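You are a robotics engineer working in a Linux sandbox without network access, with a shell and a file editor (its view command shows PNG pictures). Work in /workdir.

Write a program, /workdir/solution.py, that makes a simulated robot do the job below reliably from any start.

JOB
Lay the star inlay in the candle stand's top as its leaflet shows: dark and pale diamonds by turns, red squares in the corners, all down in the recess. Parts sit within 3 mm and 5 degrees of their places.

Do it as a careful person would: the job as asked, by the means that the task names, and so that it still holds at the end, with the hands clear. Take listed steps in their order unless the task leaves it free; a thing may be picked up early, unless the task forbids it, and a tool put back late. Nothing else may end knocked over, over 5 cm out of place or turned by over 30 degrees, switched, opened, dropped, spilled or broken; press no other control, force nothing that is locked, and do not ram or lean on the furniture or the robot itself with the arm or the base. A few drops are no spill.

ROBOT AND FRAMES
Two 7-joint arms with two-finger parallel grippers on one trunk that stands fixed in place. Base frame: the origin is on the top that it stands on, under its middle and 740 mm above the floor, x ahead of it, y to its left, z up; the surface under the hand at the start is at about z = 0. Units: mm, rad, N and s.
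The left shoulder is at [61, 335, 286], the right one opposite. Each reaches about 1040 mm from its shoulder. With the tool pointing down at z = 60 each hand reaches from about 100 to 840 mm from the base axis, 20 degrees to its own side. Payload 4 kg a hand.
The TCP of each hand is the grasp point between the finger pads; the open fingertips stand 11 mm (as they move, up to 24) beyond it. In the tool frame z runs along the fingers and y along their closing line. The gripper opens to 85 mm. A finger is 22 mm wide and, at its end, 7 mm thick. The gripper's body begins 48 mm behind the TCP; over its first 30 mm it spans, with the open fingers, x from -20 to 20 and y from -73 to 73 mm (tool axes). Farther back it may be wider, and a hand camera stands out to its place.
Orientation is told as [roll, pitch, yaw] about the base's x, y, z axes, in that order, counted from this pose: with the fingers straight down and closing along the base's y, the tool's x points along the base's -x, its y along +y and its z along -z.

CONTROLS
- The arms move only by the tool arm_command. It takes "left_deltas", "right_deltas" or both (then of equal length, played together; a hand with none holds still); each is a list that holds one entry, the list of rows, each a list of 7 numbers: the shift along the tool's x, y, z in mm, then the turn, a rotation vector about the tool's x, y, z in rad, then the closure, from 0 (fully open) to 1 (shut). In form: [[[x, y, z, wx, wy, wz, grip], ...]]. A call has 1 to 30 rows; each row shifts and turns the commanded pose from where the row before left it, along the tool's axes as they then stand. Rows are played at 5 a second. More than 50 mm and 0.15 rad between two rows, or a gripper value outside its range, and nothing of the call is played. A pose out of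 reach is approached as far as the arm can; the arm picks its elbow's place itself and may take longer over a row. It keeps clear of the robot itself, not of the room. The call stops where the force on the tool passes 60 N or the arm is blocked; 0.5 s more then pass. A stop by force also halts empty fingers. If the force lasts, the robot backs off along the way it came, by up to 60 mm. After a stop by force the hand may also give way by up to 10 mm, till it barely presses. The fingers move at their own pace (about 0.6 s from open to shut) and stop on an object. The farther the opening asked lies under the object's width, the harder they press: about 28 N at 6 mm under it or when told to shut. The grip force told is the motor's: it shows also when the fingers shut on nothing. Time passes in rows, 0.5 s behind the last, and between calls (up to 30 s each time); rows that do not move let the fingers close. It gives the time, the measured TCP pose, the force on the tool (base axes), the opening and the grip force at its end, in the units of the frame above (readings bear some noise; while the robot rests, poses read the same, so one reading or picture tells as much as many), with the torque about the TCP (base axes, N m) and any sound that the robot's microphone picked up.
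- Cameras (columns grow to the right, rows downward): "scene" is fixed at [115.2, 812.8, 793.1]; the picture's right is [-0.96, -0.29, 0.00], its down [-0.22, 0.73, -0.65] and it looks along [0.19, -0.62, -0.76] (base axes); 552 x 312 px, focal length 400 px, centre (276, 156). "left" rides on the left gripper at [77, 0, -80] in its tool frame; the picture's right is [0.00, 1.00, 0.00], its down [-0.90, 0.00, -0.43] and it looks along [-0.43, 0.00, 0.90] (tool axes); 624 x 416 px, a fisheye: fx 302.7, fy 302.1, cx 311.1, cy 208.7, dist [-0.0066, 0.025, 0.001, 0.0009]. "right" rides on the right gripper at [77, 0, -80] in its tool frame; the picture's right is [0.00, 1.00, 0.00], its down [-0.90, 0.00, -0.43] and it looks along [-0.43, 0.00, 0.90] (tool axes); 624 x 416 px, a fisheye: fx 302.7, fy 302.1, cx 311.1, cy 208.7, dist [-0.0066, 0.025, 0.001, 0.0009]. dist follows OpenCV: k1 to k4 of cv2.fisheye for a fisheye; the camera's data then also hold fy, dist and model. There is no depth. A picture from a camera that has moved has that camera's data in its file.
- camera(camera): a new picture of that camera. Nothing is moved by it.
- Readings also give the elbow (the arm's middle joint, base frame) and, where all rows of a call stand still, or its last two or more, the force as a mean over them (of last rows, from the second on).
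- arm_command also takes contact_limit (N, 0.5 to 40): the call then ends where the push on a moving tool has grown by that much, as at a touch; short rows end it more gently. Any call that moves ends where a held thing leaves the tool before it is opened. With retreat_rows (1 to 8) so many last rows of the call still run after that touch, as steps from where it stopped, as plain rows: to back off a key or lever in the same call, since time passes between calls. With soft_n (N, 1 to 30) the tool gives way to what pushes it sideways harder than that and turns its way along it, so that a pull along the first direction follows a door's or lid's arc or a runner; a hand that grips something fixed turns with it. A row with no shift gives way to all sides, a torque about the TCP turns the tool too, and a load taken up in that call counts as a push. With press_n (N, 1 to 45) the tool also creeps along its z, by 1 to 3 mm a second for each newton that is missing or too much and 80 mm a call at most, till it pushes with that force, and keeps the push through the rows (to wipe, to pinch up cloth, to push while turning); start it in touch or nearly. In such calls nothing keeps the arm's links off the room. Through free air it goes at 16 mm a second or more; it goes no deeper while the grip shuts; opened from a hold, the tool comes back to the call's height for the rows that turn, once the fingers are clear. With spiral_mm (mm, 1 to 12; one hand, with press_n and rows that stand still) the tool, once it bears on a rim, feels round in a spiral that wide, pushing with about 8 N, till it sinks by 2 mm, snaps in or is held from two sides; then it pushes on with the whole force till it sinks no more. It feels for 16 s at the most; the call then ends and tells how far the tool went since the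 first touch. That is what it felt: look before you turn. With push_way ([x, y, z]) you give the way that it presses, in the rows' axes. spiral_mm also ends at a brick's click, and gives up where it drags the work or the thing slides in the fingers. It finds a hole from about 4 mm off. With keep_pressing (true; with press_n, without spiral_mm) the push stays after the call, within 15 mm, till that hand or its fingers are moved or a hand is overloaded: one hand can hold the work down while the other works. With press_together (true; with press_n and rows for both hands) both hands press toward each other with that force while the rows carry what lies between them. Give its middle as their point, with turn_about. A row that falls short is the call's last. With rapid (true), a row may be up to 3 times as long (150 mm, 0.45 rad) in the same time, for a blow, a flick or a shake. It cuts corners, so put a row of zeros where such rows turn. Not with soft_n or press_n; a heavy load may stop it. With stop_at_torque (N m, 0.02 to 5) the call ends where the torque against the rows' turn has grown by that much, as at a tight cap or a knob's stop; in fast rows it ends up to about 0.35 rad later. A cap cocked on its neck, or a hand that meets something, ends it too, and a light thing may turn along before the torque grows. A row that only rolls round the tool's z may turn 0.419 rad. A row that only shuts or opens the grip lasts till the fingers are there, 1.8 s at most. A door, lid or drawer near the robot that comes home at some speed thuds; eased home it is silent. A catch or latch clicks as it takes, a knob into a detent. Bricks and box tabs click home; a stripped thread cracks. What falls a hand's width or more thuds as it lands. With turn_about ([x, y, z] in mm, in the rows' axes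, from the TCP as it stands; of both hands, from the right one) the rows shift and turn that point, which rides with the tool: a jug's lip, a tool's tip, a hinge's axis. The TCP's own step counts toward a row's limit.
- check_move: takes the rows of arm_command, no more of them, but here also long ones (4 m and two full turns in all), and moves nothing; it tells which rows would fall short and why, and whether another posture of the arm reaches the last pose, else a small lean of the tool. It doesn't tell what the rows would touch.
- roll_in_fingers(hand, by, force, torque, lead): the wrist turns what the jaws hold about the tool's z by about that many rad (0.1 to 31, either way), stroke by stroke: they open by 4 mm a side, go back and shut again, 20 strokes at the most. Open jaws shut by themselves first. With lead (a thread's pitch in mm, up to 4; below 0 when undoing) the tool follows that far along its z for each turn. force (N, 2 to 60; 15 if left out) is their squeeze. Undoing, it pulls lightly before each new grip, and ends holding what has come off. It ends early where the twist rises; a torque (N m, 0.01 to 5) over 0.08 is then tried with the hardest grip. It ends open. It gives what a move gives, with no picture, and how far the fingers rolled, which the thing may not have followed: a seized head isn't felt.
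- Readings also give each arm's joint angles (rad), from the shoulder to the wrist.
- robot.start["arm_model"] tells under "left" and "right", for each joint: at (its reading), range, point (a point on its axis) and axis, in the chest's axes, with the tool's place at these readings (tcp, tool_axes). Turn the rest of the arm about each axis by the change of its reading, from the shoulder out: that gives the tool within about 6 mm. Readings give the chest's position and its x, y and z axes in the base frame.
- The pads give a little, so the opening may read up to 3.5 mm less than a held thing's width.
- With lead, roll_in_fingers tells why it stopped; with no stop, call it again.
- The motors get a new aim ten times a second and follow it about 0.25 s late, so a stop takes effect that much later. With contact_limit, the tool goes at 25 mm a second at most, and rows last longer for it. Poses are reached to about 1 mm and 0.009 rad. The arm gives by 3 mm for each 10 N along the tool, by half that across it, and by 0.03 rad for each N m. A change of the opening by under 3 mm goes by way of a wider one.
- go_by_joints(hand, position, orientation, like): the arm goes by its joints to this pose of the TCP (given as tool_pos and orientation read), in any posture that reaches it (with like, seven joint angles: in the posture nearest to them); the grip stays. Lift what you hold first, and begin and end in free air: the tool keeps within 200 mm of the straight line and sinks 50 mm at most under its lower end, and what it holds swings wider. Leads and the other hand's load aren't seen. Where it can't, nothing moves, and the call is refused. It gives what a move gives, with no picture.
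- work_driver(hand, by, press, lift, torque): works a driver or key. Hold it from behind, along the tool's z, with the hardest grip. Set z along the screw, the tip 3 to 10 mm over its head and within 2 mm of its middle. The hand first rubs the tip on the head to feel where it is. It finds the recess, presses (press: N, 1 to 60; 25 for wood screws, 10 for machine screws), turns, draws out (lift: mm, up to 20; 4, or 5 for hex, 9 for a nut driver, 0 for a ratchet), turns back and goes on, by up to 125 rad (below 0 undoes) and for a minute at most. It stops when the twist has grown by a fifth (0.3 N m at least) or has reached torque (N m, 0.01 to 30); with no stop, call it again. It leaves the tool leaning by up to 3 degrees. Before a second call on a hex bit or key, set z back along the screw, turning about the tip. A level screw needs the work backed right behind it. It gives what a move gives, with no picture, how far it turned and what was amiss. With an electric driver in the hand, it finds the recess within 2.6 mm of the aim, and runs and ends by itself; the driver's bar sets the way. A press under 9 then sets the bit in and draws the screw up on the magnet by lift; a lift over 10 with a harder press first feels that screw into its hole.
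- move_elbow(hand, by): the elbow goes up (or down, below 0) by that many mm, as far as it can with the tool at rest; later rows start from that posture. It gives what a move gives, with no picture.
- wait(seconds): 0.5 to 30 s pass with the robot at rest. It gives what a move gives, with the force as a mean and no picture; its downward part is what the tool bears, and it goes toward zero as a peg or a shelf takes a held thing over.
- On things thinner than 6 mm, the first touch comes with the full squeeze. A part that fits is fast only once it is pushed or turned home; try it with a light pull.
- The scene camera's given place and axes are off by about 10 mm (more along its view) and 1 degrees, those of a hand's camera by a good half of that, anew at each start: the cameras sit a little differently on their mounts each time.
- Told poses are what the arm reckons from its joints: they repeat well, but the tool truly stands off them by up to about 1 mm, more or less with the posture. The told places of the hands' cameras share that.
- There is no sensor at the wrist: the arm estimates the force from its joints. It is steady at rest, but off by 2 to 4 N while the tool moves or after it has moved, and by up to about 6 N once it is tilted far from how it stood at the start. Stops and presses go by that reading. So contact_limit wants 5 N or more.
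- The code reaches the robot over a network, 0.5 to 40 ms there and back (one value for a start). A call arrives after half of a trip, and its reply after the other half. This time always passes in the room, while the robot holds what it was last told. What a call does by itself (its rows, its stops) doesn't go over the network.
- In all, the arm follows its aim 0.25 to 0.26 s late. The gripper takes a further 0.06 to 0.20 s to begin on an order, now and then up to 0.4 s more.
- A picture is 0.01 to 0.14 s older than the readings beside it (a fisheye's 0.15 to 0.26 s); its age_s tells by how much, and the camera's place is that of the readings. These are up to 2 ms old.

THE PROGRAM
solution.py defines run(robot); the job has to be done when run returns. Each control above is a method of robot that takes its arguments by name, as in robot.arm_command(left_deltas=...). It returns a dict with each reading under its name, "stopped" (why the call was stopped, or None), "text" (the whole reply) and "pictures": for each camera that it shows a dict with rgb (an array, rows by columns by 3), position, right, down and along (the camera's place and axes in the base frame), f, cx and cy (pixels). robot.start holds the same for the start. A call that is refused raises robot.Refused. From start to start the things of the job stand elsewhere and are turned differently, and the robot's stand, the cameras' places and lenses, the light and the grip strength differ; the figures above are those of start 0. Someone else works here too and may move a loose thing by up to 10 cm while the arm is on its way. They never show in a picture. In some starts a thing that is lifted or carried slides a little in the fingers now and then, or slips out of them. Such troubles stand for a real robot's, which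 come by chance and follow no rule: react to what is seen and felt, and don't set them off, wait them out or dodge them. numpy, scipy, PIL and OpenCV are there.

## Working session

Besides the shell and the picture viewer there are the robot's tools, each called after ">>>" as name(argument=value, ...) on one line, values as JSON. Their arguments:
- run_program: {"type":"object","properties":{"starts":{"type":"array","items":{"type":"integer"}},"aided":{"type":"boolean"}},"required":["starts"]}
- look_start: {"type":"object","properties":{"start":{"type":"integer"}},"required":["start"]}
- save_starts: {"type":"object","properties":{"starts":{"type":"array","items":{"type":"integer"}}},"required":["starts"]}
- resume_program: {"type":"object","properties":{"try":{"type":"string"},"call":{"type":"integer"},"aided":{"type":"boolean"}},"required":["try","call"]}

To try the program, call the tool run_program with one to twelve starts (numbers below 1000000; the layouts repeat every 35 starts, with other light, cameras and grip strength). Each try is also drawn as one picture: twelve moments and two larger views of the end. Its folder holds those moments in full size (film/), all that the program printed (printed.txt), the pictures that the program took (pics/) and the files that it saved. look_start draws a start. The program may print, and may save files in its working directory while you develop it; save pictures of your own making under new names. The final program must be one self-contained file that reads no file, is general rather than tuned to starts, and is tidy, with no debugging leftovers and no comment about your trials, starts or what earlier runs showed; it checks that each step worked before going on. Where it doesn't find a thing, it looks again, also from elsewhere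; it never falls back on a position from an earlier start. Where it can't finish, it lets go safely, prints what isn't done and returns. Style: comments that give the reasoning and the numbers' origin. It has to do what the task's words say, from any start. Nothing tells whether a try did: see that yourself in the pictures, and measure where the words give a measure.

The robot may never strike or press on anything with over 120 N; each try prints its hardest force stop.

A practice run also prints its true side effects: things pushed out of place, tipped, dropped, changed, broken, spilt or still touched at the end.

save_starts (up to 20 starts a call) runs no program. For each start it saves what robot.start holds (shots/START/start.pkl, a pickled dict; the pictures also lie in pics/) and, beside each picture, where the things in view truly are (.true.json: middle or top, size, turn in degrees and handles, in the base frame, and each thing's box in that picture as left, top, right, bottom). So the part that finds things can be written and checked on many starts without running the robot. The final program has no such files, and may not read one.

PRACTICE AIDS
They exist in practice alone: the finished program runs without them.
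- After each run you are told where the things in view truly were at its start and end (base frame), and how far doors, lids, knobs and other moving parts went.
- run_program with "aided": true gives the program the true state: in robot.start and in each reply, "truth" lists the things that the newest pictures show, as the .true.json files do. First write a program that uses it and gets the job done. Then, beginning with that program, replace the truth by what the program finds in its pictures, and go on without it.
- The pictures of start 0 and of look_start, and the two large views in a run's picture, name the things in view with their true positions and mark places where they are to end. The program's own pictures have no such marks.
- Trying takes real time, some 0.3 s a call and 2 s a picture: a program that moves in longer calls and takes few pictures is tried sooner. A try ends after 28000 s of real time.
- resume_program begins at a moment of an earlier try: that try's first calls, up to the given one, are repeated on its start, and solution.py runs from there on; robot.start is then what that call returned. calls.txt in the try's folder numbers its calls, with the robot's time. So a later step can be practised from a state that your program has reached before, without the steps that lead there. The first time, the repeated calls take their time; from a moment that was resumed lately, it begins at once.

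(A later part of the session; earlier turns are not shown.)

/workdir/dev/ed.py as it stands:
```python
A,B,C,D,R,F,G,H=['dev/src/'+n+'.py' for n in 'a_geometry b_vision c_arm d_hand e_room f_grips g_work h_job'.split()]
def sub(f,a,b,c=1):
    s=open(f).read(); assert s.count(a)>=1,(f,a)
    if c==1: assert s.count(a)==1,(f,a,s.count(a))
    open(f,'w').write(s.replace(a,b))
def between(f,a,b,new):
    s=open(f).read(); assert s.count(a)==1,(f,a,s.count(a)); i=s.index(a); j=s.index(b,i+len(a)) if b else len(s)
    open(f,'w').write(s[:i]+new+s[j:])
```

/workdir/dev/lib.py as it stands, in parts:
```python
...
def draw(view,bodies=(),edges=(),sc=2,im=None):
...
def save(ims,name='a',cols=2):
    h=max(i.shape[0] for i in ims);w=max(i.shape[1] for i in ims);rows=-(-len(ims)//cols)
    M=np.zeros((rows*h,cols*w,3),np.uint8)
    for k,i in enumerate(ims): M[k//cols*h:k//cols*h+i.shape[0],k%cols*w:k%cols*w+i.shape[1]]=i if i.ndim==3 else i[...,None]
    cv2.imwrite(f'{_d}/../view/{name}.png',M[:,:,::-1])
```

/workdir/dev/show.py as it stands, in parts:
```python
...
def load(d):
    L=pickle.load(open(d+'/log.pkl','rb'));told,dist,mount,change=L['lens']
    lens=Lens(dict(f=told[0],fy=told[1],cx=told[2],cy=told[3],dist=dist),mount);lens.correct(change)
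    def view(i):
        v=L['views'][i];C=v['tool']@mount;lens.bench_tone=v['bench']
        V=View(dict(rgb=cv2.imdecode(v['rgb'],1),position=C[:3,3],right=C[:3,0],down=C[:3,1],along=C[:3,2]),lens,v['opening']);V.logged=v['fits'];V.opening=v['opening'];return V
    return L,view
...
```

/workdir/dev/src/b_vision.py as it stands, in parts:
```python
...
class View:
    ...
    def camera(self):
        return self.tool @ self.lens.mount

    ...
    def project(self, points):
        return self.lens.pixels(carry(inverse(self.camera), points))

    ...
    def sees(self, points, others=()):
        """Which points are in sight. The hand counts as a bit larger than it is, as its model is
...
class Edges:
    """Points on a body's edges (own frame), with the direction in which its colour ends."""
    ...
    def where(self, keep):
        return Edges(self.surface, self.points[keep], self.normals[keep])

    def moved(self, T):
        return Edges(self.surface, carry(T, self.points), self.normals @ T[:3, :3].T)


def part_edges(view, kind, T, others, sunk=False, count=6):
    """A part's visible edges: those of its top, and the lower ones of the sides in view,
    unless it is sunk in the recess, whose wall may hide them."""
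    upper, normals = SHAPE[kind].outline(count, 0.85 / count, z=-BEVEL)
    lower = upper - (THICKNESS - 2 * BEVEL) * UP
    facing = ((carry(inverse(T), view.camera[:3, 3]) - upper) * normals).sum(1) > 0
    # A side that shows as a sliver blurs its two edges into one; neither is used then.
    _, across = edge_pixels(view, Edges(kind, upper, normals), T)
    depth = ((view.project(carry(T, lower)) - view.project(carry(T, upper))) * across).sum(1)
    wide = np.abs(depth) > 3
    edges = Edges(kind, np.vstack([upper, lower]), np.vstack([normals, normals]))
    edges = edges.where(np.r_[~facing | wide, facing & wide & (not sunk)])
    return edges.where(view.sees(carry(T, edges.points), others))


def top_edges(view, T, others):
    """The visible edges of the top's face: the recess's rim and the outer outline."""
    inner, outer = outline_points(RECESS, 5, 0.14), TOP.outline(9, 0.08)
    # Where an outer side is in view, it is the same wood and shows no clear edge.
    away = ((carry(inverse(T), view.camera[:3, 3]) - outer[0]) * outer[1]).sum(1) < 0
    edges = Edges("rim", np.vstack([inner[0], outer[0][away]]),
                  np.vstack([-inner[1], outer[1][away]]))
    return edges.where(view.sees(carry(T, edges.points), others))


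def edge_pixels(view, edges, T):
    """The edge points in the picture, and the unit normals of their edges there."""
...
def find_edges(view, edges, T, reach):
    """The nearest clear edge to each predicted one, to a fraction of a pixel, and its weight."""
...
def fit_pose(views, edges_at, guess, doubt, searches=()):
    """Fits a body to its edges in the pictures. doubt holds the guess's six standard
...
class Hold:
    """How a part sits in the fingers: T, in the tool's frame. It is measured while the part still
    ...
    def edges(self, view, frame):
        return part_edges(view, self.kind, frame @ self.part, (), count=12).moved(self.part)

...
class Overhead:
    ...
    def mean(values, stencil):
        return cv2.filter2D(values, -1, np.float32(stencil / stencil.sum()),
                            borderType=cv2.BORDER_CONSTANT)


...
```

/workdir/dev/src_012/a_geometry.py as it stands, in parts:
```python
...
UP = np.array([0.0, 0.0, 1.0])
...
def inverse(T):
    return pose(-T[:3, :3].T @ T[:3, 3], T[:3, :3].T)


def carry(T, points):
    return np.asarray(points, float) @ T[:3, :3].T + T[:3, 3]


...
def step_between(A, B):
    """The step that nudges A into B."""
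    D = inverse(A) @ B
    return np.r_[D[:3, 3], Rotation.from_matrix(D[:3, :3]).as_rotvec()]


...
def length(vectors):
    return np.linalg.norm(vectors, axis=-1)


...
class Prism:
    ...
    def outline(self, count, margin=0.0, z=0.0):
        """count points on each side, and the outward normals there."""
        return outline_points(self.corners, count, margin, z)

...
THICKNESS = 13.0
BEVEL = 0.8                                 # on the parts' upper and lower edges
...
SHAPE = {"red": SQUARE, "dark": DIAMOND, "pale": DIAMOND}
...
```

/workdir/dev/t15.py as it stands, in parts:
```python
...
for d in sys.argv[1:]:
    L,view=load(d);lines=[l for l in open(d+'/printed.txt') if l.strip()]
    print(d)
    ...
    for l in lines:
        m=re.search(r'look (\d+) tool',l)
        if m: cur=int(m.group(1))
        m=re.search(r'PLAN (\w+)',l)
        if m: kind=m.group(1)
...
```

```bash
cd /workdir; cat > dev/t20.py <<'E'
from show import *
import re
def crosswise(H,view,frame):
    e=H.edges(view,frame); return e.where(np.abs(e.normals[:,0])>0.4)
def agree(view,e,T,tol=1.0):
    if len(e.points)<4: return np.nan
    at,ac=edge_pixels(view,e,T);fo,_,cl=find_edges(view,e,T,2.0)
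    return ((cl>0)&(length(at-fo)<tol)).mean()
for d in sys.argv[1:]:
    L,view=load(d);lines=[l for l in open(d+'/printed.txt') if l.strip()]
    print(d)
    cur=None;out='';ys=[]
    for l in lines:
        m=re.search(r'look (\d+) tool',l)
        if m: cur=int(m.group(1))
        m=re.search(r'PLAN (\w+)',l)
        if m: kind=m.group(1)
        if ' hold ' in l or 'unmoved' in l:
            v=view(cur)
            if ' hold ' in l:
                T=[T for s,p,n,T,sup in v.logged if s==kind][-1]
                H=Hold(v,kind,T,np.mean(ys) if ys else None)
                if kind=='red': ys.append(H.T[1,3])
                F=v.tool@H.frame; e=crosswise(H,v,F)
                print(out);out='%3d %-4s n%2d s%.2f'%(cur,kind,len(e.points),agree(v,e,F))
            else:
                F=v.tool@H.frame; e=crosswise(H,v,F)
                fit=fit_pose([v],lambda v,f:crosswise(H,v,f),F,(0.05,0.05,3,0.001,0.05,0.001),[(0,0,6,0,0.2,0)]);st=step_between(F,fit.T)
                out+=' | %d: %.2f %.2f f%.2f z%4.1f p%4.1f'%(cur,agree(v,e,F),agree(v,e,F,1.6),fit.support,st[2],np.degrees(st[4]))
    print(out)
E
PYTHONPATH=dev:$PYTHONPATH python3 dev/t20.py runs/012_start{2,4,5,13,19,24}
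```

```text
runs/012_start2

  7 red  n36 s1.00 | 8: 0.92 0.92 f0.89 z 0.0 p-0.2 | 9: 0.83 0.83 f0.86 z-0.1 p-0.5 | 10: 0.64 0.75 f0.64 z-0.1 p-0.5
 13 red  n36 s1.00 | 14: 0.89 0.92 f0.89 z 0.0 p-0.3 | 15: 1.00 1.00 f1.00 z-0.1 p-0.6
 18 red  n36 s1.00 | 19: 1.00 1.00 f1.00 z 0.0 p 0.2 | 20: 1.00 1.00 f1.00 z 0.1 p-0.2
 23 red  n36 s1.00 | 24: 1.00 1.00 f1.00 z-0.3 p-0.1 | 25: 0.89 1.00 f0.75 z-0.3 p 0.4
 28 dark n36 s0.86 | 29: 0.72 0.75 f0.72 z 0.0 p-0.1 | 30: 0.81 0.86 f0.86 z 0.0 p-0.8
 33 dark n36 s0.92 | 34: 0.17 0.22 f0.64 z-4.6 p-2.0
 40 dark n36 s0.86 | 41: 0.17 0.31 f0.67 z-3.6 p-2.5
runs/012_start4

  7 red  n36 s0.89 | 8: 0.83 0.83 f0.83 z-0.1 p-0.4 | 9: 1.00 1.00 f1.00 z-0.0 p-0.5
 12 red  n36 s1.00 | 13: 0.94 0.97 f0.94 z-0.0 p-0.4 | 14: 0.64 0.67 f0.67 z-0.1 p-0.2
 17 red  n36 s1.00
 22 red  n36 s1.00 | 23: 1.00 1.00 f1.00 z-0.0 p-0.3 | 24: 0.67 0.67 f0.67 z-0.1 p-0.4
 27 red  n36 s1.00 | 28: 0.75 0.75 f0.83 z-0.2 p-0.4 | 29: 1.00 1.00 f0.89 z-0.1 p-0.6
 32 dark n36 s0.89 | 33: 0.75 0.75 f0.72 z-0.2 p-0.2 | 34: 0.67 0.67 f0.67 z-0.2 p-0.4
 37 dark n36 s0.97 | 38: 0.86 0.86 f0.86 z-0.1 p 0.0 | 39: 0.78 0.78 f0.78 z-0.1 p-0.3
 42 dark n36 s0.83 | 43: 0.64 0.64 f0.64 z 0.0 p-0.6 | 44: 0.61 0.61 f0.58 z 0.1 p-0.7
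 47 dark n24 s0.96 | 48: 0.58 0.96 f0.75 z-1.6 p-0.4 | 49: 0.83 0.88 f0.96 z-5.4 p 2.2
 55 pale n36 s0.92 | 56: 0.94 0.94 f0.94 z-0.1 p-0.3 | 57: 0.94 0.94 f0.94 z-0.1 p-0.4 | 58: 0.78 0.78 f0.81 z-0.2 p-0.6
 61 pale n36 s1.00 | 62: 0.92 0.94 f0.92 z 0.1 p-0.6 | 63: 0.89 0.94 f0.94 z 0.1 p-0.6 | 64: 0.92 0.97 f0.97 z 0.1 p-0.6
 67 pale n36 s0.94 | 68: 0.86 0.89 f0.89 z 0.2 p-0.7 | 69: 0.64 0.64 f0.64 z 0.2 p-0.7 | 70: 0.64 0.64 f0.64 z 0.1 p-0.8
 73 pale n24 s1.00 | 74: 0.96 0.96 f0.96 z 0.3 p-1.1 | 75: 0.96 1.00 f0.96 z-0.1 p-1.9 | 76: 0.96 1.00 f0.92 z-0.2 p-1.8
runs/012_start5

  7 red  n36 s1.00 | 8: 1.00 1.00 f1.00 z-0.0 p-0.4 | 9: 0.97 1.00 f1.00 z-0.0 p-0.5
 12 red  n36 s1.00 | 13: 1.00 1.00 f1.00 z 0.0 p-0.4 | 14: 0.75 0.75 f0.78 z-0.1 p-0.6
 21 red  n36 s1.00 | 22: 1.00 1.00 f1.00 z-0.0 p-0.1 | 23: 0.72 0.86 f0.67 z-0.1 p-0.1
 30 red  n36 s1.00 | 31: 1.00 1.00 f1.00 z-0.1 p-0.1 | 32: 1.00 1.00 f1.00 z-0.1 p-0.4
 35 dark n36 s0.81 | 36: 0.72 0.72 f0.72 z-0.2 p-0.1 | 37: 0.78 0.78 f0.78 z-0.1 p-0.5
 40 dark n36 s0.61 | 41: 0.17 0.33 f0.58 z-2.0 p-2.4
 47 dark n36 s0.86 | 48: 0.61 0.61 f0.61 z 0.1 p-0.6 | 49: 0.64 0.64 f0.64 z 0.1 p-0.6
 52 dark n36 s0.42 | 53: 0.31 0.36 f0.61 z-2.7 p-1.7
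 59 dark n36 s0.64
 62 dark n36 s0.92 | 63: 0.53 0.56 f0.61 z 0.2 p-0.7
runs/012_start13

  7 red  n36 s1.00 | 8: 0.97 0.97 f0.97 z-0.1 p-0.1 | 9: 1.00 1.00 f1.00 z-0.1 p-0.2
 12 red  n36 s1.00 | 13: 1.00 1.00 f1.00 z 0.0 p 0.0 | 14: 0.69 0.69 f0.67 z-0.0 p-0.2
 17 red  n36 s1.00
 22 red  n36 s0.75 | 23: 0.97 0.97 f0.97 z 0.1 p 0.4 | 24: 0.97 0.97 f0.97 z 0.0 p 0.3
 32 red  n36 s0.67 | 33: 0.72 0.72 f0.67 z 1.1 p 3.0 | 34: 0.83 0.83 f0.67 z 1.1 p 3.0
 40 red  n36 s1.00 | 41: 1.00 1.00 f1.00 z 0.0 p-0.5 | 42: 0.97 0.97 f0.89 z-0.0 p-0.5
runs/012_start19

  7 red  n36 s1.00 | 8: 1.00 1.00 f1.00 z-0.1 p-0.6 | 9: 1.00 1.00 f1.00 z-0.0 p-0.7
 12 red  n36 s1.00 | 13: 1.00 1.00 f1.00 z 0.0 p-0.1 | 14: 1.00 1.00 f1.00 z-0.1 p-0.4
 17 red  n36 s0.97 | 18: 1.00 1.00 f1.00 z-0.2 p-0.5 | 19: 0.97 1.00 f0.97 z-0.0 p-1.0
 22 red  n36 s1.00 | 23: 0.72 0.81 f0.64 z 1.2 p 1.8 | 24: 0.81 0.81 f0.67 z 1.1 p 2.0 | 25: 0.75 0.89 f0.61 z 1.2 p 1.8
 28 dark n36 s0.81 | 29: 0.69 0.75 f0.69 z 0.1 p-0.6 | 30: 0.61 0.61 f0.61 z 0.1 p-0.6
 33 dark n36 s0.94 | 34: 0.86 0.86 f0.86 z-0.1 p 0.3 | 35: 0.92 0.92 f0.89 z-0.1 p-0.2
 38 dark n36 s0.75 | 39: 0.69 0.69 f0.69 z-0.0 p-0.2 | 40: 0.78 0.81 f0.78 z 0.1 p-0.7
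 45 dark n36 s0.81 | 46: 0.75 0.75 f0.78 z 0.1 p-0.1 | 47: 0.58 0.61 f0.58 z 1.5 p 3.1
 50 pale n36 s0.94 | 51: 0.92 0.94 f0.94 z 0.0 p-0.8 | 52: 0.92 0.92 f0.92 z 0.0 p-0.9 | 53: 0.72 0.86 f0.72 z 0.0 p-1.0
 56 pale n36 s1.00 | 57: 1.00 1.00 f1.00 z 0.1 p-0.4 | 58: 1.00 1.00 f1.00 z 0.0 p-0.6 | 59: 0.67 0.67 f0.67 z 0.0 p-0.6
 62 pale n36 s0.92 | 63: 0.83 0.83 f0.83 z 0.1 p-0.2 | 64: 0.86 0.86 f0.86 z-0.0 p-0.4 | 65: 0.61 0.61 f0.61 z-0.1 p-0.6
 68 pale n24 s1.00 | 69: 0.96 0.96 f0.96 z 1.3 p-0.0 | 70: 0.92 0.92 f0.92 z 1.6 p-0.2 | 71: 0.75 0.88 f0.88 z 1.2 p-2.5
runs/012_start24

 11 red  n36 s1.00 | 12: 0.97 0.97 f0.72 z 1.3 p 3.2 | 13: 0.86 0.86 f0.64 z 1.3 p 3.3
 19 red  n36 s1.00 | 20: 1.00 1.00 f1.00 z-0.1 p-0.5 | 21: 1.00 1.00 f1.00 z-0.1 p-0.5
 24 red  n36 s1.00 | 25: 0.89 0.89 f0.92 z 0.1 p-0.6 | 26: 1.00 1.00 f1.00 z-0.1 p-0.7
 29 red  n36 s1.00 | 30: 1.00 1.00 f1.00 z-0.1 p-0.5 | 31: 0.72 0.72 f0.72 z-0.2 p-0.7
 34 red  n36 s0.50 | 35: 0.67 0.67 f0.67 z 0.1 p 0.7 | 36: 0.28 0.58 f0.67 z-1.0 p-1.5
 42 red  n36 s0.94 | 43: 0.94 0.97 f0.97 z-0.3 p-1.2 | 44: 0.89 0.92 f0.89 z-0.3 p-1.1
 47 dark n36 s0.75 | 48: 0.53 0.61 f0.58 z 0.0 p-0.2 | 49: 0.50 0.50 f0.47 z 1.6 p 3.2
 52 dark n36 s0.67 | 53: 0.67 0.69 f0.69 z 0.1 p-0.6 | 54: 0.25 0.50 f0.50 z-0.2 p 2.1
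 60 dark n36 s0.92 | 61: 0.78 0.78 f0.78 z-0.0 p 0.1 | 62: 0.83 0.86 f0.83 z-0.0 p-0.1
 65 dark n24 s0.83 | 66: 0.96 0.96 f0.96 z-0.1 p 0.9 | 67: 0.54 0.96 f0.88 z-7.1 p-2.7
```

```bash
cd /workdir; cat > dev/t22.py <<'E'
from show import *
d=sys.argv[1];L,view=load(d);ims=[]
for a,b in zip(sys.argv[2::2],sys.argv[3::2]):
    v=view(int(a));kind='dark'
    T=[T for s,p,n,T,sup in v.logged if s==kind][-1]
    H=Hold(v,kind,T,-0.0)
    for w in (v,view(int(b))):
        w.rgb0=w.rgb; 
        im=cv2.resize(np.uint8(np.clip(255*(w.rgb/160)**.7,0,255)),None,fx=3,fy=3,interpolation=cv2.INTER_CUBIC)
        F=w.tool@H.frame
        im=draw(w,edges=[(H.edges(w,F),F)],sc=3,im=im)
        c=w.project(F[:3,3]);x,y=int(c[0]*3),int(c[1]*3)
        ims.append(im[max(0,y-330):y+330,x-260:x+260])
save(ims,'a',4 if len(ims)>4 else 2)
E
PYTHONPATH=dev:$PYTHONPATH python3 dev/t22.py runs/012_start5 40 41 52 53
```

```text
(no output)
```

View /workdir/view/a.png

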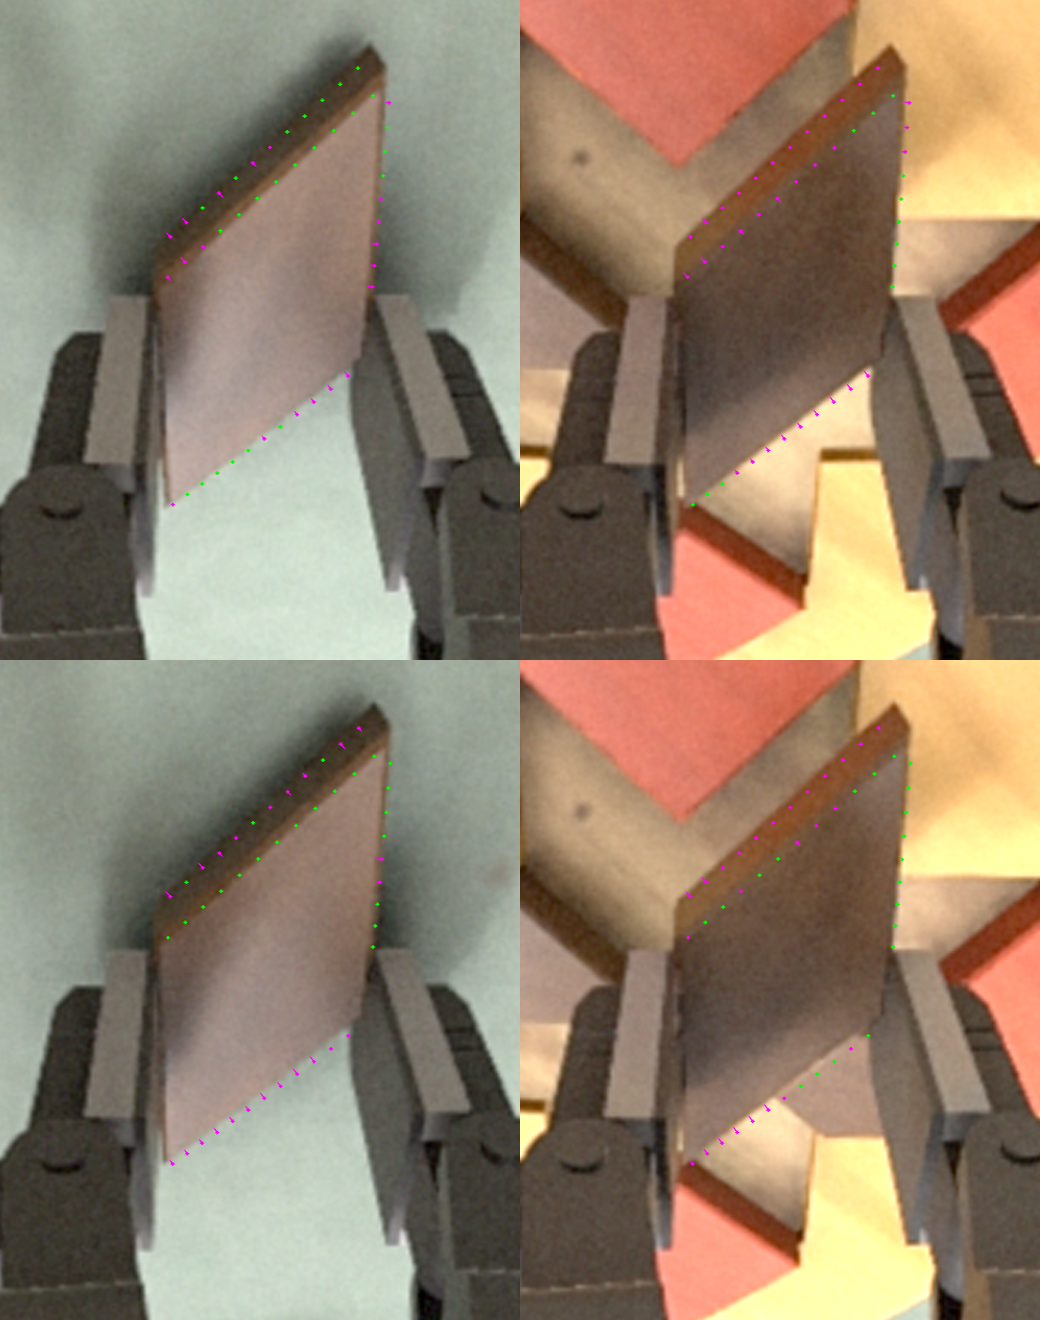

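```bash
cd /workdir; python3 - <<'E'
exec(open('dev/ed.py').read())
between(B,'def part_edges(','def top_edges(','''def part_edges(view, kind, T, others, sunk=False, count=6, inner=True):
    """A part's visible edges: those of its top, and the lower ones of the sides in view,
    unless it is sunk in the recess, whose wall may hide them. Without the inner ones, which
    a sheen on the face shifts by the bevel's width, only the silhouette is left."""
    upper, normals = SHAPE[kind].outline(count, 0.85 / count, z=-BEVEL)
    lower = upper - (THICKNESS - 2 * BEVEL) * UP
    facing = ((carry(inverse(T), view.camera[:3, 3]) - upper) * normals).sum(1) > 0
    # A side that shows as a sliver blurs its two edges into one; neither is used then.
    _, across = edge_pixels(view, Edges(kind, upper, normals), T)
    depth = ((view.project(carry(T, lower)) - view.project(carry(T, upper))) * across).sum(1)
    wide = np.abs(depth) > 3
    edges = Edges(kind, np.vstack([upper, lower]), np.vstack([normals, normals]))
    edges = edges.where(np.r_[~facing | wide & inner, facing & wide & (not sunk)])
    return edges.where(view.sees(carry(T, edges.points), others))


''')
sub(B,"(), count=12).moved(self.part)","(), count=12, inner=False).moved(self.part)")
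E
sed -i "s/out='%3d %-4s n%2d s%.2f'%(cur,kind,len(e.points),agree(v,e,F))/out='%3d %-4s n%2d s%.2f dx%4.1f'%(cur,kind,len(e.points),agree(v,e,F),(H.T-inverse(v.tool)@T)[0,3])/; s/ | %d: %.2f %.2f f%.2f z%4.1f p%4.1f'%(cur,agree(v,e,F),agree(v,e,F,1.6),fit.support,st\[2\],np.degrees(st\[4\]))/ | %.2f %.2f f%.2f z%4.1f'%(agree(v,e,F),agree(v,e,F,1.6),fit.support,st[2])/" dev/t20.py
PYTHONPATH=dev:$PYTHONPATH python3 dev/t20.py runs/012_start{2,4,5,13,19,24}
```

```text
runs/012_start2

  7 red  n24 s1.00 dx-0.1 | 0.79 0.79 f0.79 z-0.0 | 0.75 0.75 f0.83 z-0.1 | 0.46 0.54 f0.67 z-0.7
 13 red  n24 s1.00 dx-0.1 | 0.88 0.88 f0.88 z 0.0 | 0.96 1.00 f1.00 z-0.0
 18 red  n24 s1.00 dx 0.0 | 1.00 1.00 f1.00 z 0.2 | 1.00 1.00 f1.00 z 0.6
 23 red  n24 s1.00 dx-0.1 | 1.00 1.00 f1.00 z-0.3 | 0.67 1.00 f0.96 z-0.4
 28 dark n24 s0.96 dx-0.1 | 0.88 0.88 f0.88 z-0.2 | 0.83 0.92 f0.92 z-0.1
 33 dark n24 s0.88 dx-0.1 | 0.04 0.04 f0.54 z-3.9
 40 dark n24 s0.96 dx-0.3 | 0.00 0.04 f0.46 z-3.0
runs/012_start4

  7 red  n24 s0.79 dx-0.2 | 0.75 0.75 f0.79 z-0.1 | 1.00 1.00 f1.00 z-0.0
 12 red  n24 s1.00 dx-0.1 | 0.92 0.96 f0.92 z 0.0 | 0.50 0.54 f0.50 z 0.1
 17 red  n24 s1.00 dx-0.1
 22 red  n24 s1.00 dx-0.1 | 1.00 1.00 f1.00 z-0.1 | 0.50 0.50 f0.50 z 0.0
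 27 red  n24 s1.00 dx-0.2 | 0.75 0.75 f0.75 z-0.0 | 0.92 0.92 f1.00 z-0.1
 32 dark n24 s0.83 dx-0.0 | 0.62 0.62 f0.62 z-0.5 | 0.50 0.50 f0.50 z-0.1
 37 dark n24 s1.00 dx-0.1 | 0.88 0.88 f0.88 z-0.2 | 0.75 0.75 f0.75 z-0.1
 42 dark n24 s0.92 dx-0.1 | 0.50 0.50 f0.50 z 0.3 | 0.50 0.50 f0.46 z 0.3
 47 dark n24 s0.96 dx 0.2 | 0.58 0.96 f0.75 z-1.6 | 0.83 0.88 f0.96 z-5.4
 55 pale n24 s0.92 dx-0.3 | 0.92 0.92 f0.92 z-0.1 | 0.92 0.92 f0.92 z-0.2 | 0.67 0.67 f0.62 z 1.7
 61 pale n24 s1.00 dx 0.1 | 0.88 0.92 f0.88 z-0.3 | 0.83 0.92 f0.92 z-0.3 | 0.88 0.96 f0.96 z-0.2
 67 pale n24 s1.00 dx-0.1 | 0.83 0.83 f0.83 z 0.5 | 0.46 0.46 f0.46 z 0.4 | 0.46 0.46 f0.46 z 0.2
 73 pale n24 s1.00 dx 0.1 | 0.96 0.96 f0.96 z 0.3 | 0.96 1.00 f0.96 z-0.1 | 0.96 1.00 f0.92 z-0.2
runs/012_start5

  7 red  n24 s1.00 dx-0.1 | 1.00 1.00 f1.00 z-0.1 | 1.00 1.00 f1.00 z-0.1
 12 red  n24 s1.00 dx-0.1 | 1.00 1.00 f1.00 z-0.1 | 0.67 0.67 f0.67 z-0.3
 21 red  n24 s1.00 dx-0.1 | 1.00 1.00 f1.00 z 0.1 | 0.62 0.83 f0.88 z 1.0
 30 red  n24 s1.00 dx-0.0 | 1.00 1.00 f1.00 z-0.1 | 1.00 1.00 f1.00 z-0.1
 35 dark n24 s0.92 dx 0.3 | 0.71 0.71 f0.71 z-0.3 | 0.83 0.83 f0.83 z-0.1
 40 dark n24 s0.71 dx 1.4 | 0.54 0.58 f0.54 z-0.7
 47 dark n24 s0.75 dx-0.1 | 0.42 0.46 f0.42 z 0.4 | 0.46 0.46 f0.46 z 0.3
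 52 dark n24 s0.88 dx 1.4 | 0.38 0.58 f0.58 z-1.1
 59 dark n24 s0.71 dx 2.2
 62 dark n24 s0.88 dx-0.1 | 0.54 0.58 f0.54 z-0.1
runs/012_start13

  7 red  n24 s1.00 dx-0.1 | 0.96 0.96 f0.96 z 0.1 | 1.00 1.00 f1.00 z 0.1
 12 red  n24 s1.00 dx-0.1 | 1.00 1.00 f1.00 z-0.0 | 0.54 0.58 f0.54 z 0.1
 17 red  n24 s1.00 dx-0.1
 22 red  n24 s0.62 dx 0.1 | 1.00 1.00 f0.96 z 0.5 | 0.92 0.92 f0.96 z 0.4
 32 red  n24 s0.50 dx-0.0 | 0.79 0.79 f0.79 z 0.2 | 0.88 0.88 f0.83 z 0.2
 40 red  n24 s1.00 dx-0.1 | 0.96 0.96 f1.00 z-0.1 | 0.67 0.67 f0.75 z-0.1
runs/012_start19

  7 red  n24 s1.00 dx-0.1 | 1.00 1.00 f1.00 z-0.2 | 1.00 1.00 f1.00 z-0.1
 12 red  n24 s1.00 dx-0.1 | 1.00 1.00 f1.00 z 0.1 | 1.00 1.00 f0.88 z-0.1
 17 red  n24 s1.00 dx-0.1 | 1.00 1.00 f1.00 z-0.1 | 1.00 1.00 f0.96 z 0.1
 22 red  n24 s1.00 dx-0.1 | 1.00 1.00 f1.00 z-0.0 | 1.00 1.00 f1.00 z-0.1 | 1.00 1.00 f1.00 z-0.2
 28 dark n24 s0.67 dx-0.1 | 0.46 0.54 f0.54 z 0.0 | 0.42 0.42 f0.42 z 0.1
 33 dark n24 s0.96 dx-0.2 | 0.92 0.92 f0.92 z 0.0 | 0.92 0.92 f0.92 z 0.0
 38 dark n24 s0.79 dx 0.1 | 0.83 0.83 f0.83 z-0.1 | 0.83 0.83 f0.83 z-0.0
 45 dark n24 s0.88 dx 0.1 | 0.83 0.83 f0.88 z 0.1 | 0.54 0.58 f0.58 z 0.0
 50 pale n24 s1.00 dx-0.2 | 0.92 0.92 f0.92 z 0.0 | 0.92 0.92 f0.92 z-0.1 | 0.71 0.88 f0.92 z 0.8
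 56 pale n24 s1.00 dx-0.2 | 1.00 1.00 f1.00 z-0.2 | 1.00 1.00 f1.00 z-0.3 | 0.50 0.50 f0.75 z 2.3
 62 pale n24 s0.96 dx-0.2 | 0.96 0.96 f0.96 z 0.0 | 1.00 1.00 f1.00 z-0.1 | 0.50 0.54 f0.50 z 0.6
 68 pale n24 s1.00 dx 0.1 | 0.96 0.96 f0.96 z 1.3 | 0.92 0.92 f0.92 z 1.6 | 0.75 0.88 f0.88 z 1.2
runs/012_start24

 11 red  n24 s1.00 dx-0.1 | 0.96 0.96 f0.96 z 0.2 | 0.67 0.67 f0.62 z 0.1
 19 red  n24 s1.00 dx-0.1 | 1.00 1.00 f1.00 z-0.1 | 1.00 1.00 f1.00 z-0.1
 24 red  n24 s1.00 dx-0.2 | 0.83 0.83 f0.83 z-0.0 | 0.96 1.00 f0.96 z-0.2
 29 red  n24 s1.00 dx-0.1 | 1.00 1.00 f1.00 z-0.1 | 0.46 0.46 f0.58 z-0.2
 34 red  n24 s0.50 dx 0.3 | 0.50 0.75 f0.92 z-0.7 | 0.50 1.00 f1.00 z-0.7
 42 red  n24 s0.96 dx-0.1 | 1.00 1.00 f1.00 z-0.1 | 0.88 0.88 f0.83 z 0.1
 47 dark n24 s0.83 dx 0.0 | 0.29 0.42 f0.38 z-0.3 | 0.42 0.42 f0.42 z-0.0
 52 dark n24 s0.62 dx-0.1 | 0.58 0.58 f0.58 z-0.2 | 0.08 0.25 f0.42 z-1.8
 60 dark n24 s1.00 dx-0.1 | 0.88 0.88 f0.83 z 0.0 | 0.88 0.92 f0.92 z 0.2
 65 dark n24 s0.83 dx-0.1 | 0.96 0.96 f0.96 z-0.1 | 0.54 0.96 f0.88 z-7.1
```

```bash
cd /workdir; for s in 4 5 19 2 24; do echo == $s; grep -E "SLOT.*\|.*\|" runs/012_start$s/printed.txt | awk '{ $1=$1; print }' | sed 's/SLOT //; s/exp.*col/c/; s/\[ /[/g' | awk '!($2<4 && $3=="True")' | cut -c1-150 | tail -22; done
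```

```text
== 4
534.4 6 True c 1.0 | [1.23 0.36 0. ] [-0. 0. -0.2] s1.00 n36 | [-0.16 -0.11 0.63] [0.2 -0.2 -0. ] s1.00 n48
534.4 7 False c 1.0 | [1.74 0.03 0. ] [0. -0. 1.6] s0.92 n34 | [1.34 -0.04 1.48] [7.2 0.2 1.4] s0.74 n42
534.4 8 True c 1.0 | [-0.92 0.64 0. ] [-0. 0. -1.9] s0.89 n48 | [-1.11 0.83 0.73] [-4.6 0.1 -1.5] s0.95 n62
534.4 9 True c 1.0 | [0.11 0.77 0. ] [-0. -0. -0.8] s0.96 n52 | [0.12 0.73 0.63] [-2.1 0.8 -0.5] s1.00 n48
534.4 10 True c 1.0 | [0.6 -1.15 0. ] [0. 0. -0.1] s0.83 n24 | [0.6 -1.24 1.03] [-0.5 0.8 -0.2] s1.00 n24
534.4 11 True c 1.0 | [-0.37 0.13 0. ] [0. 0. -0.4] s0.98 n54 | [-0.23 0.11 0.6 ] [0.3 0.3 -0.4] s1.00 n57
554.2 4 True c 1.0 | [-0.65 -0.77 0. ] [-0. -0. 0.8] s0.78 n36 | [-0.08 -0.62 0.55] [2.9 -0.4 1. ] s0.88 n44
554.2 5 True c 1.0 | [-0.82 0.97 0. ] [-0. -0. -0.1] s0.56 n10 | [-0.77 0.42 1.25] [-2.4 -0.3 0.1] s0.92 n22
554.2 6 True c 1.0 | [1.27 0.25 0. ] [-0. -0. 0.] s0.94 n17 | [1.22 0.38 0.44] [-0.4 -0.2 0.2] s1.00 n18
554.2 7 True c 1.0 | [1.57 0.06 -0. ] [0. -0. 1.] s0.91 n30 | [2.32 -0.25 0.15] [4.4 1.8 0.5] s1.00 n48
554.2 8 True c 1.0 | [-1.45 0.67 0. ] [-0. -0. -1.2] s0.97 n37 | [-1.65 0.88 0.72] [-2. -0.1 -1.5] s1.00 n41
554.2 9 True c 1.0 | [-0.09 0.6 0. ] [-0. -0. -0.4] s0.97 n29 | [-0.12 0.61 0.29] [-0.9 -0.3 -0.5] s1.00 n24
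554.2 10 True c 1.0 | [0.52 -1.23 0. ] [0. 0. -0.3] s1.00 n36 | [0.41 -1.16 0.68] [-0.8 0.5 -0.2] s1.00 n36
554.2 11 True c 1.0 | [-0.24 0.02 0. ] [-0. -0. -0.3] s1.00 n38 | [-0.65 0.38 0.66] [-1.1 0.1 -0.7] s1.00 n48
573.3 4 True c 1.0 | [0.14 -0.37 0. ] [-0. -0. 1.] s0.92 n33 | [-0.49 -0.57 0.88] [1.7 -0.4 1.3] s0.91 n39
573.3 5 False c 1.0 | [-0.8 0.9 0. ] [-0. -0. -0.1] s0.50 n6 | [-0.88 0.49 0.75] [-2.7 -1.8 0. ] s0.92 n22
573.3 6 True c 1.0 | [1.29 0.21 0. ] [-0. -0. 0.4] s1.00 n18 | [1.22 0.37 0.5 ] [-0.5 -0.1 0.6] s1.00 n18
573.3 7 False c 1.0 | [1.8 0.07 -0. ] [0. 0. 1.] s0.97 n31 | [2.44 -0.24 0.1 ] [4.1 2.4 0.3] s1.00 n48
573.3 8 True c 1.0 | [-1.13 0.49 0. ] [0. -0. -1.1] s0.84 n42 | [-1.25 0.86 0.62] [-4.8 -0.5 -1.3] s1.00 n60
573.3 9 True c 1.0 | [0.01 0.76 0. ] [-0. -0. -0.8] s0.94 n51 | [-0.16 0.71 0.73] [-1.4 0.7 -0.7] s0.98 n53
573.3 10 True c 1.0 | [0.78 -1.13 0. ] [0. 0. -0.1] s0.93 n28 | [0.82 -1.07 0.87] [-1.4 1. -0.2] s1.00 n30
573.3 11 True c 1.0 | [-0.38 0.14 0. ] [-0. -0. -0.4] s1.00 n42 | [-0.71 0.39 0.8 ] [-1.3 -0. -0.6] s1.00 n48
== 5
324.4 5 True c 1.0 | [1.74 1.33 0. ] [-0. -0. 0.3] s0.88 n37 | [1.4 1.15 0.91] [-4. -2.3 -0.4] s1.00 n38
410.1 5 False c 1.0 | [1.54 1.39 0. ] [-0. -0. 0.5] s0.90 n38 | [1.2 1.19 0.89] [-3.6 -2.7 -0.4] s0.97 n37
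410.1 7 True c 1.0 | [2.05 0.25 -0. ] [-0. 0. 0.1] s0.77 n24 | [1.54 -0.06 -1.31] [-0.7 -0.2 -0.1] s0.84 n26
== 19
575.4 6 True c 1.0 | [-0.2 -0.54 0. ] [0. -0. 0.1] s1.00 n36 | [0.43 -1.09 0.18] [6.5 1. 0.8] s1.00 n42
575.4 7 True c 1.0 | [-0.34 -0.44 0. ] [0. -0. -0.6] s1.00 n48 | [-0.52 -0.41 0.45] [0.8 -0.3 -0.4] s1.00 n48
575.4 8 True c 1.0 | [-0.54 -0.41 0. ] [0. 0. -0.6] s0.98 n42 | [-0.24 -0.53 0.95] [-2.9 0.4 -0.7] s1.00 n48
575.4 9 True c 1.0 | [-0.82 0.28 0. ] [-0. -0. -1.3] s0.96 n52 | [-1.15 0.33 0.77] [-2.3 0.3 -1.2] s1.00 n54
575.4 10 True c 1.0 | [-0.34 -0.37 0. ] [0. -0. -0.6] s1.00 n12 | [-0.34 -0.38 0.21] [0.3 0.3 -0.6] s1.00 n12
575.4 11 False c 1.0 | [-1.04 -1.66 0. ] [0. -0. -1.1] s0.64 n9 | [0.24 -1.33 2.28] [4.9 -2.8 -0.1] s1.00 n39
594.2 4 True c 1.0 | [0.57 -0.96 0. ] [0. -0. 1.5] s0.71 n40 | [-0.15 -0.63 -0.1 ] [1.3 -3.2 -0.1] s0.98 n47
594.2 5 True c 1.0 | [-1.15 -0.01 0. ] [-0. -0. -0.5] s0.54 n15 | [-1.38 -0.51 1.15] [-0.7 -0.6 -0.6] s0.97 n29
594.2 6 True c 1.0 | [-0.52 -0.62 0. ] [0. -0. 0.1] s1.00 n30 | [0.33 -1.02 0.31] [6. 1.2 0.7] s1.00 n48
594.2 7 True c 1.0 | [-0.21 -0.38 0. ] [0. -0. -0.4] s1.00 n42 | [-0.28 -0.35 0.4 ] [0.5 0. -0.4] s1.00 n42
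594.2 8 True c 1.0 | [-0.57 -0.5 0. ] [0. -0. -0.7] s0.97 n29 | [-1.33 -0.2 1.15] [-3.3 0.3 -0.8] s1.00 n38
594.2 9 True c 1.0 | [-0.88 -0.08 0. ] [-0. -0. -0.9] s0.94 n32 | [-1.51 0.06 0.74] [-1.1 -0.2 -0.6] s1.00 n36
594.2 10 True c 1.0 | [-0.31 -0.31 0. ] [-0. 0. -0.5] s1.00 n13 | [-0.29 -0.25 0.21] [-0.4 0.6 -0.7] s1.00 n13
594.2 11 False c 1.0 | [-0.27 -0.64 -0. ] [-0. 0. -0.7] s0.39 n7 | [0.28 -1.34 2.29] [5.2 -2.9 -0.4] s1.00 n40
613.5 4 True c 1.0 | [0.73 -0.4 0. ] [0. -0. -0.6] s0.62 n26 | [-0.39 -0.39 -0.03] [0.5 -3.7 -0.3] s0.86 n36
613.5 5 False c 1.0 | [-1.14 -0.03 0. ] [-0. -0. -0.4] s0.50 n6 | [-1.01 -0.34 1.02] [-0.8 -0.6 -0.3] s1.00 n12
613.5 6 True c 1.0 | [-0.26 -0.84 0. ] [0. -0. 1.1] s0.98 n42 | [0.34 -1.02 0.22] [5.9 0.9 1. ] s0.96 n45
613.5 7 True c 1.0 | [-0.38 -0.33 0. ] [0. -0. -0.6] s0.98 n47 | [-0.6 -0.29 0.42] [1. -0.6 -0.3] s1.00 n48
613.5 8 True c 1.0 | [-0.67 -0.51 0. ] [0. -0. -0.4] s1.00 n30 | [-0.66 -0.79 0.93] [-0.2 -0.2 -0.3] s1.00 n30
613.5 9 True c 1.0 | [-0.86 0.21 0. ] [-0. 0. -1.2] s0.94 n50 | [-1.13 0.31 0.59] [-2.5 0.4 -1.1] s1.00 n54
613.5 10 True c 1.0 | [-0.31 -0.29 0. ] [0. -0. -0.6] s1.00 n22 | [-0.28 -0.24 0.34] [0.5 0.4 -0.8] s1.00 n22
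613.5 11 False c 1.0 | [-1.21 -1.59 0. ] [0. -0. -1.] s0.85 n17 | [0.34 -1.28 2.09] [5.3 -3. -0.1] s0.98 n47
== 2
275.4 4 True c 1.0 | [0.05 0.6 0. ] [-0. -0. 0.] s0.83 n30 | [-0.03 0.57 0.47] [-0.5 -0.4 0.2] s0.83 n30
324.9 4 True c 1.0 | [0.03 0.63 0. ] [-0. -0. 0.1] s0.94 n32 | [0.01 0.55 0.52] [0. -0.3 0.2] s0.94 n32
355.7 4 True c 1.0 | [-0.54 0.62 0. ] [-0. 0. 0.2] s0.89 n32 | [-0.67 0.69 0.8 ] [-1.1 -1.7 0.3] s1.00 n36
428.3 4 True c 1.0 | [-0.65 0.56 0. ] [-0. 0. 0.1] s0.94 n34 | [-0.58 0.53 0.69] [-0.3 -0.9 0.1] s0.94 n34
== 24
103.7 4 False c 0.625 | [0.05 -0.11 -0. ] [0. 0. 0.] s0.00 n0 | [0.05 -0.11 -0. ] [0. 0. 0.] s0.00 n0
103.7 4 False c 0.625 | [0.05 -0.11 -0. ] [0. 0. 0.] s0.00 n0 | [0.05 -0.11 -0. ] [0. 0. 0.] s0.00 n0
321.5 4 False c 0.6111111111111112 | [0.5 -1.92 -0. ] [0. 0. -0.6] s0.21 n11 | [0.79 -2.15 -0.07] [0.2 -0.3 -0.4] s0.19 n11
321.5 4 False c 0.6111111111111112 | [0.5 -1.92 -0. ] [0. 0. -0.6] s0.21 n11 | [0.79 -2.15 -0.07] [0.2 -0.3 -0.4] s0.19 n11
446.9 7 True c 1.0 | [1.24 0.57 0. ] [0. 0. -0.] s0.76 n34 | [0.25 -0.11 0.47] [4. 1. -0.1] s0.83 n39
```

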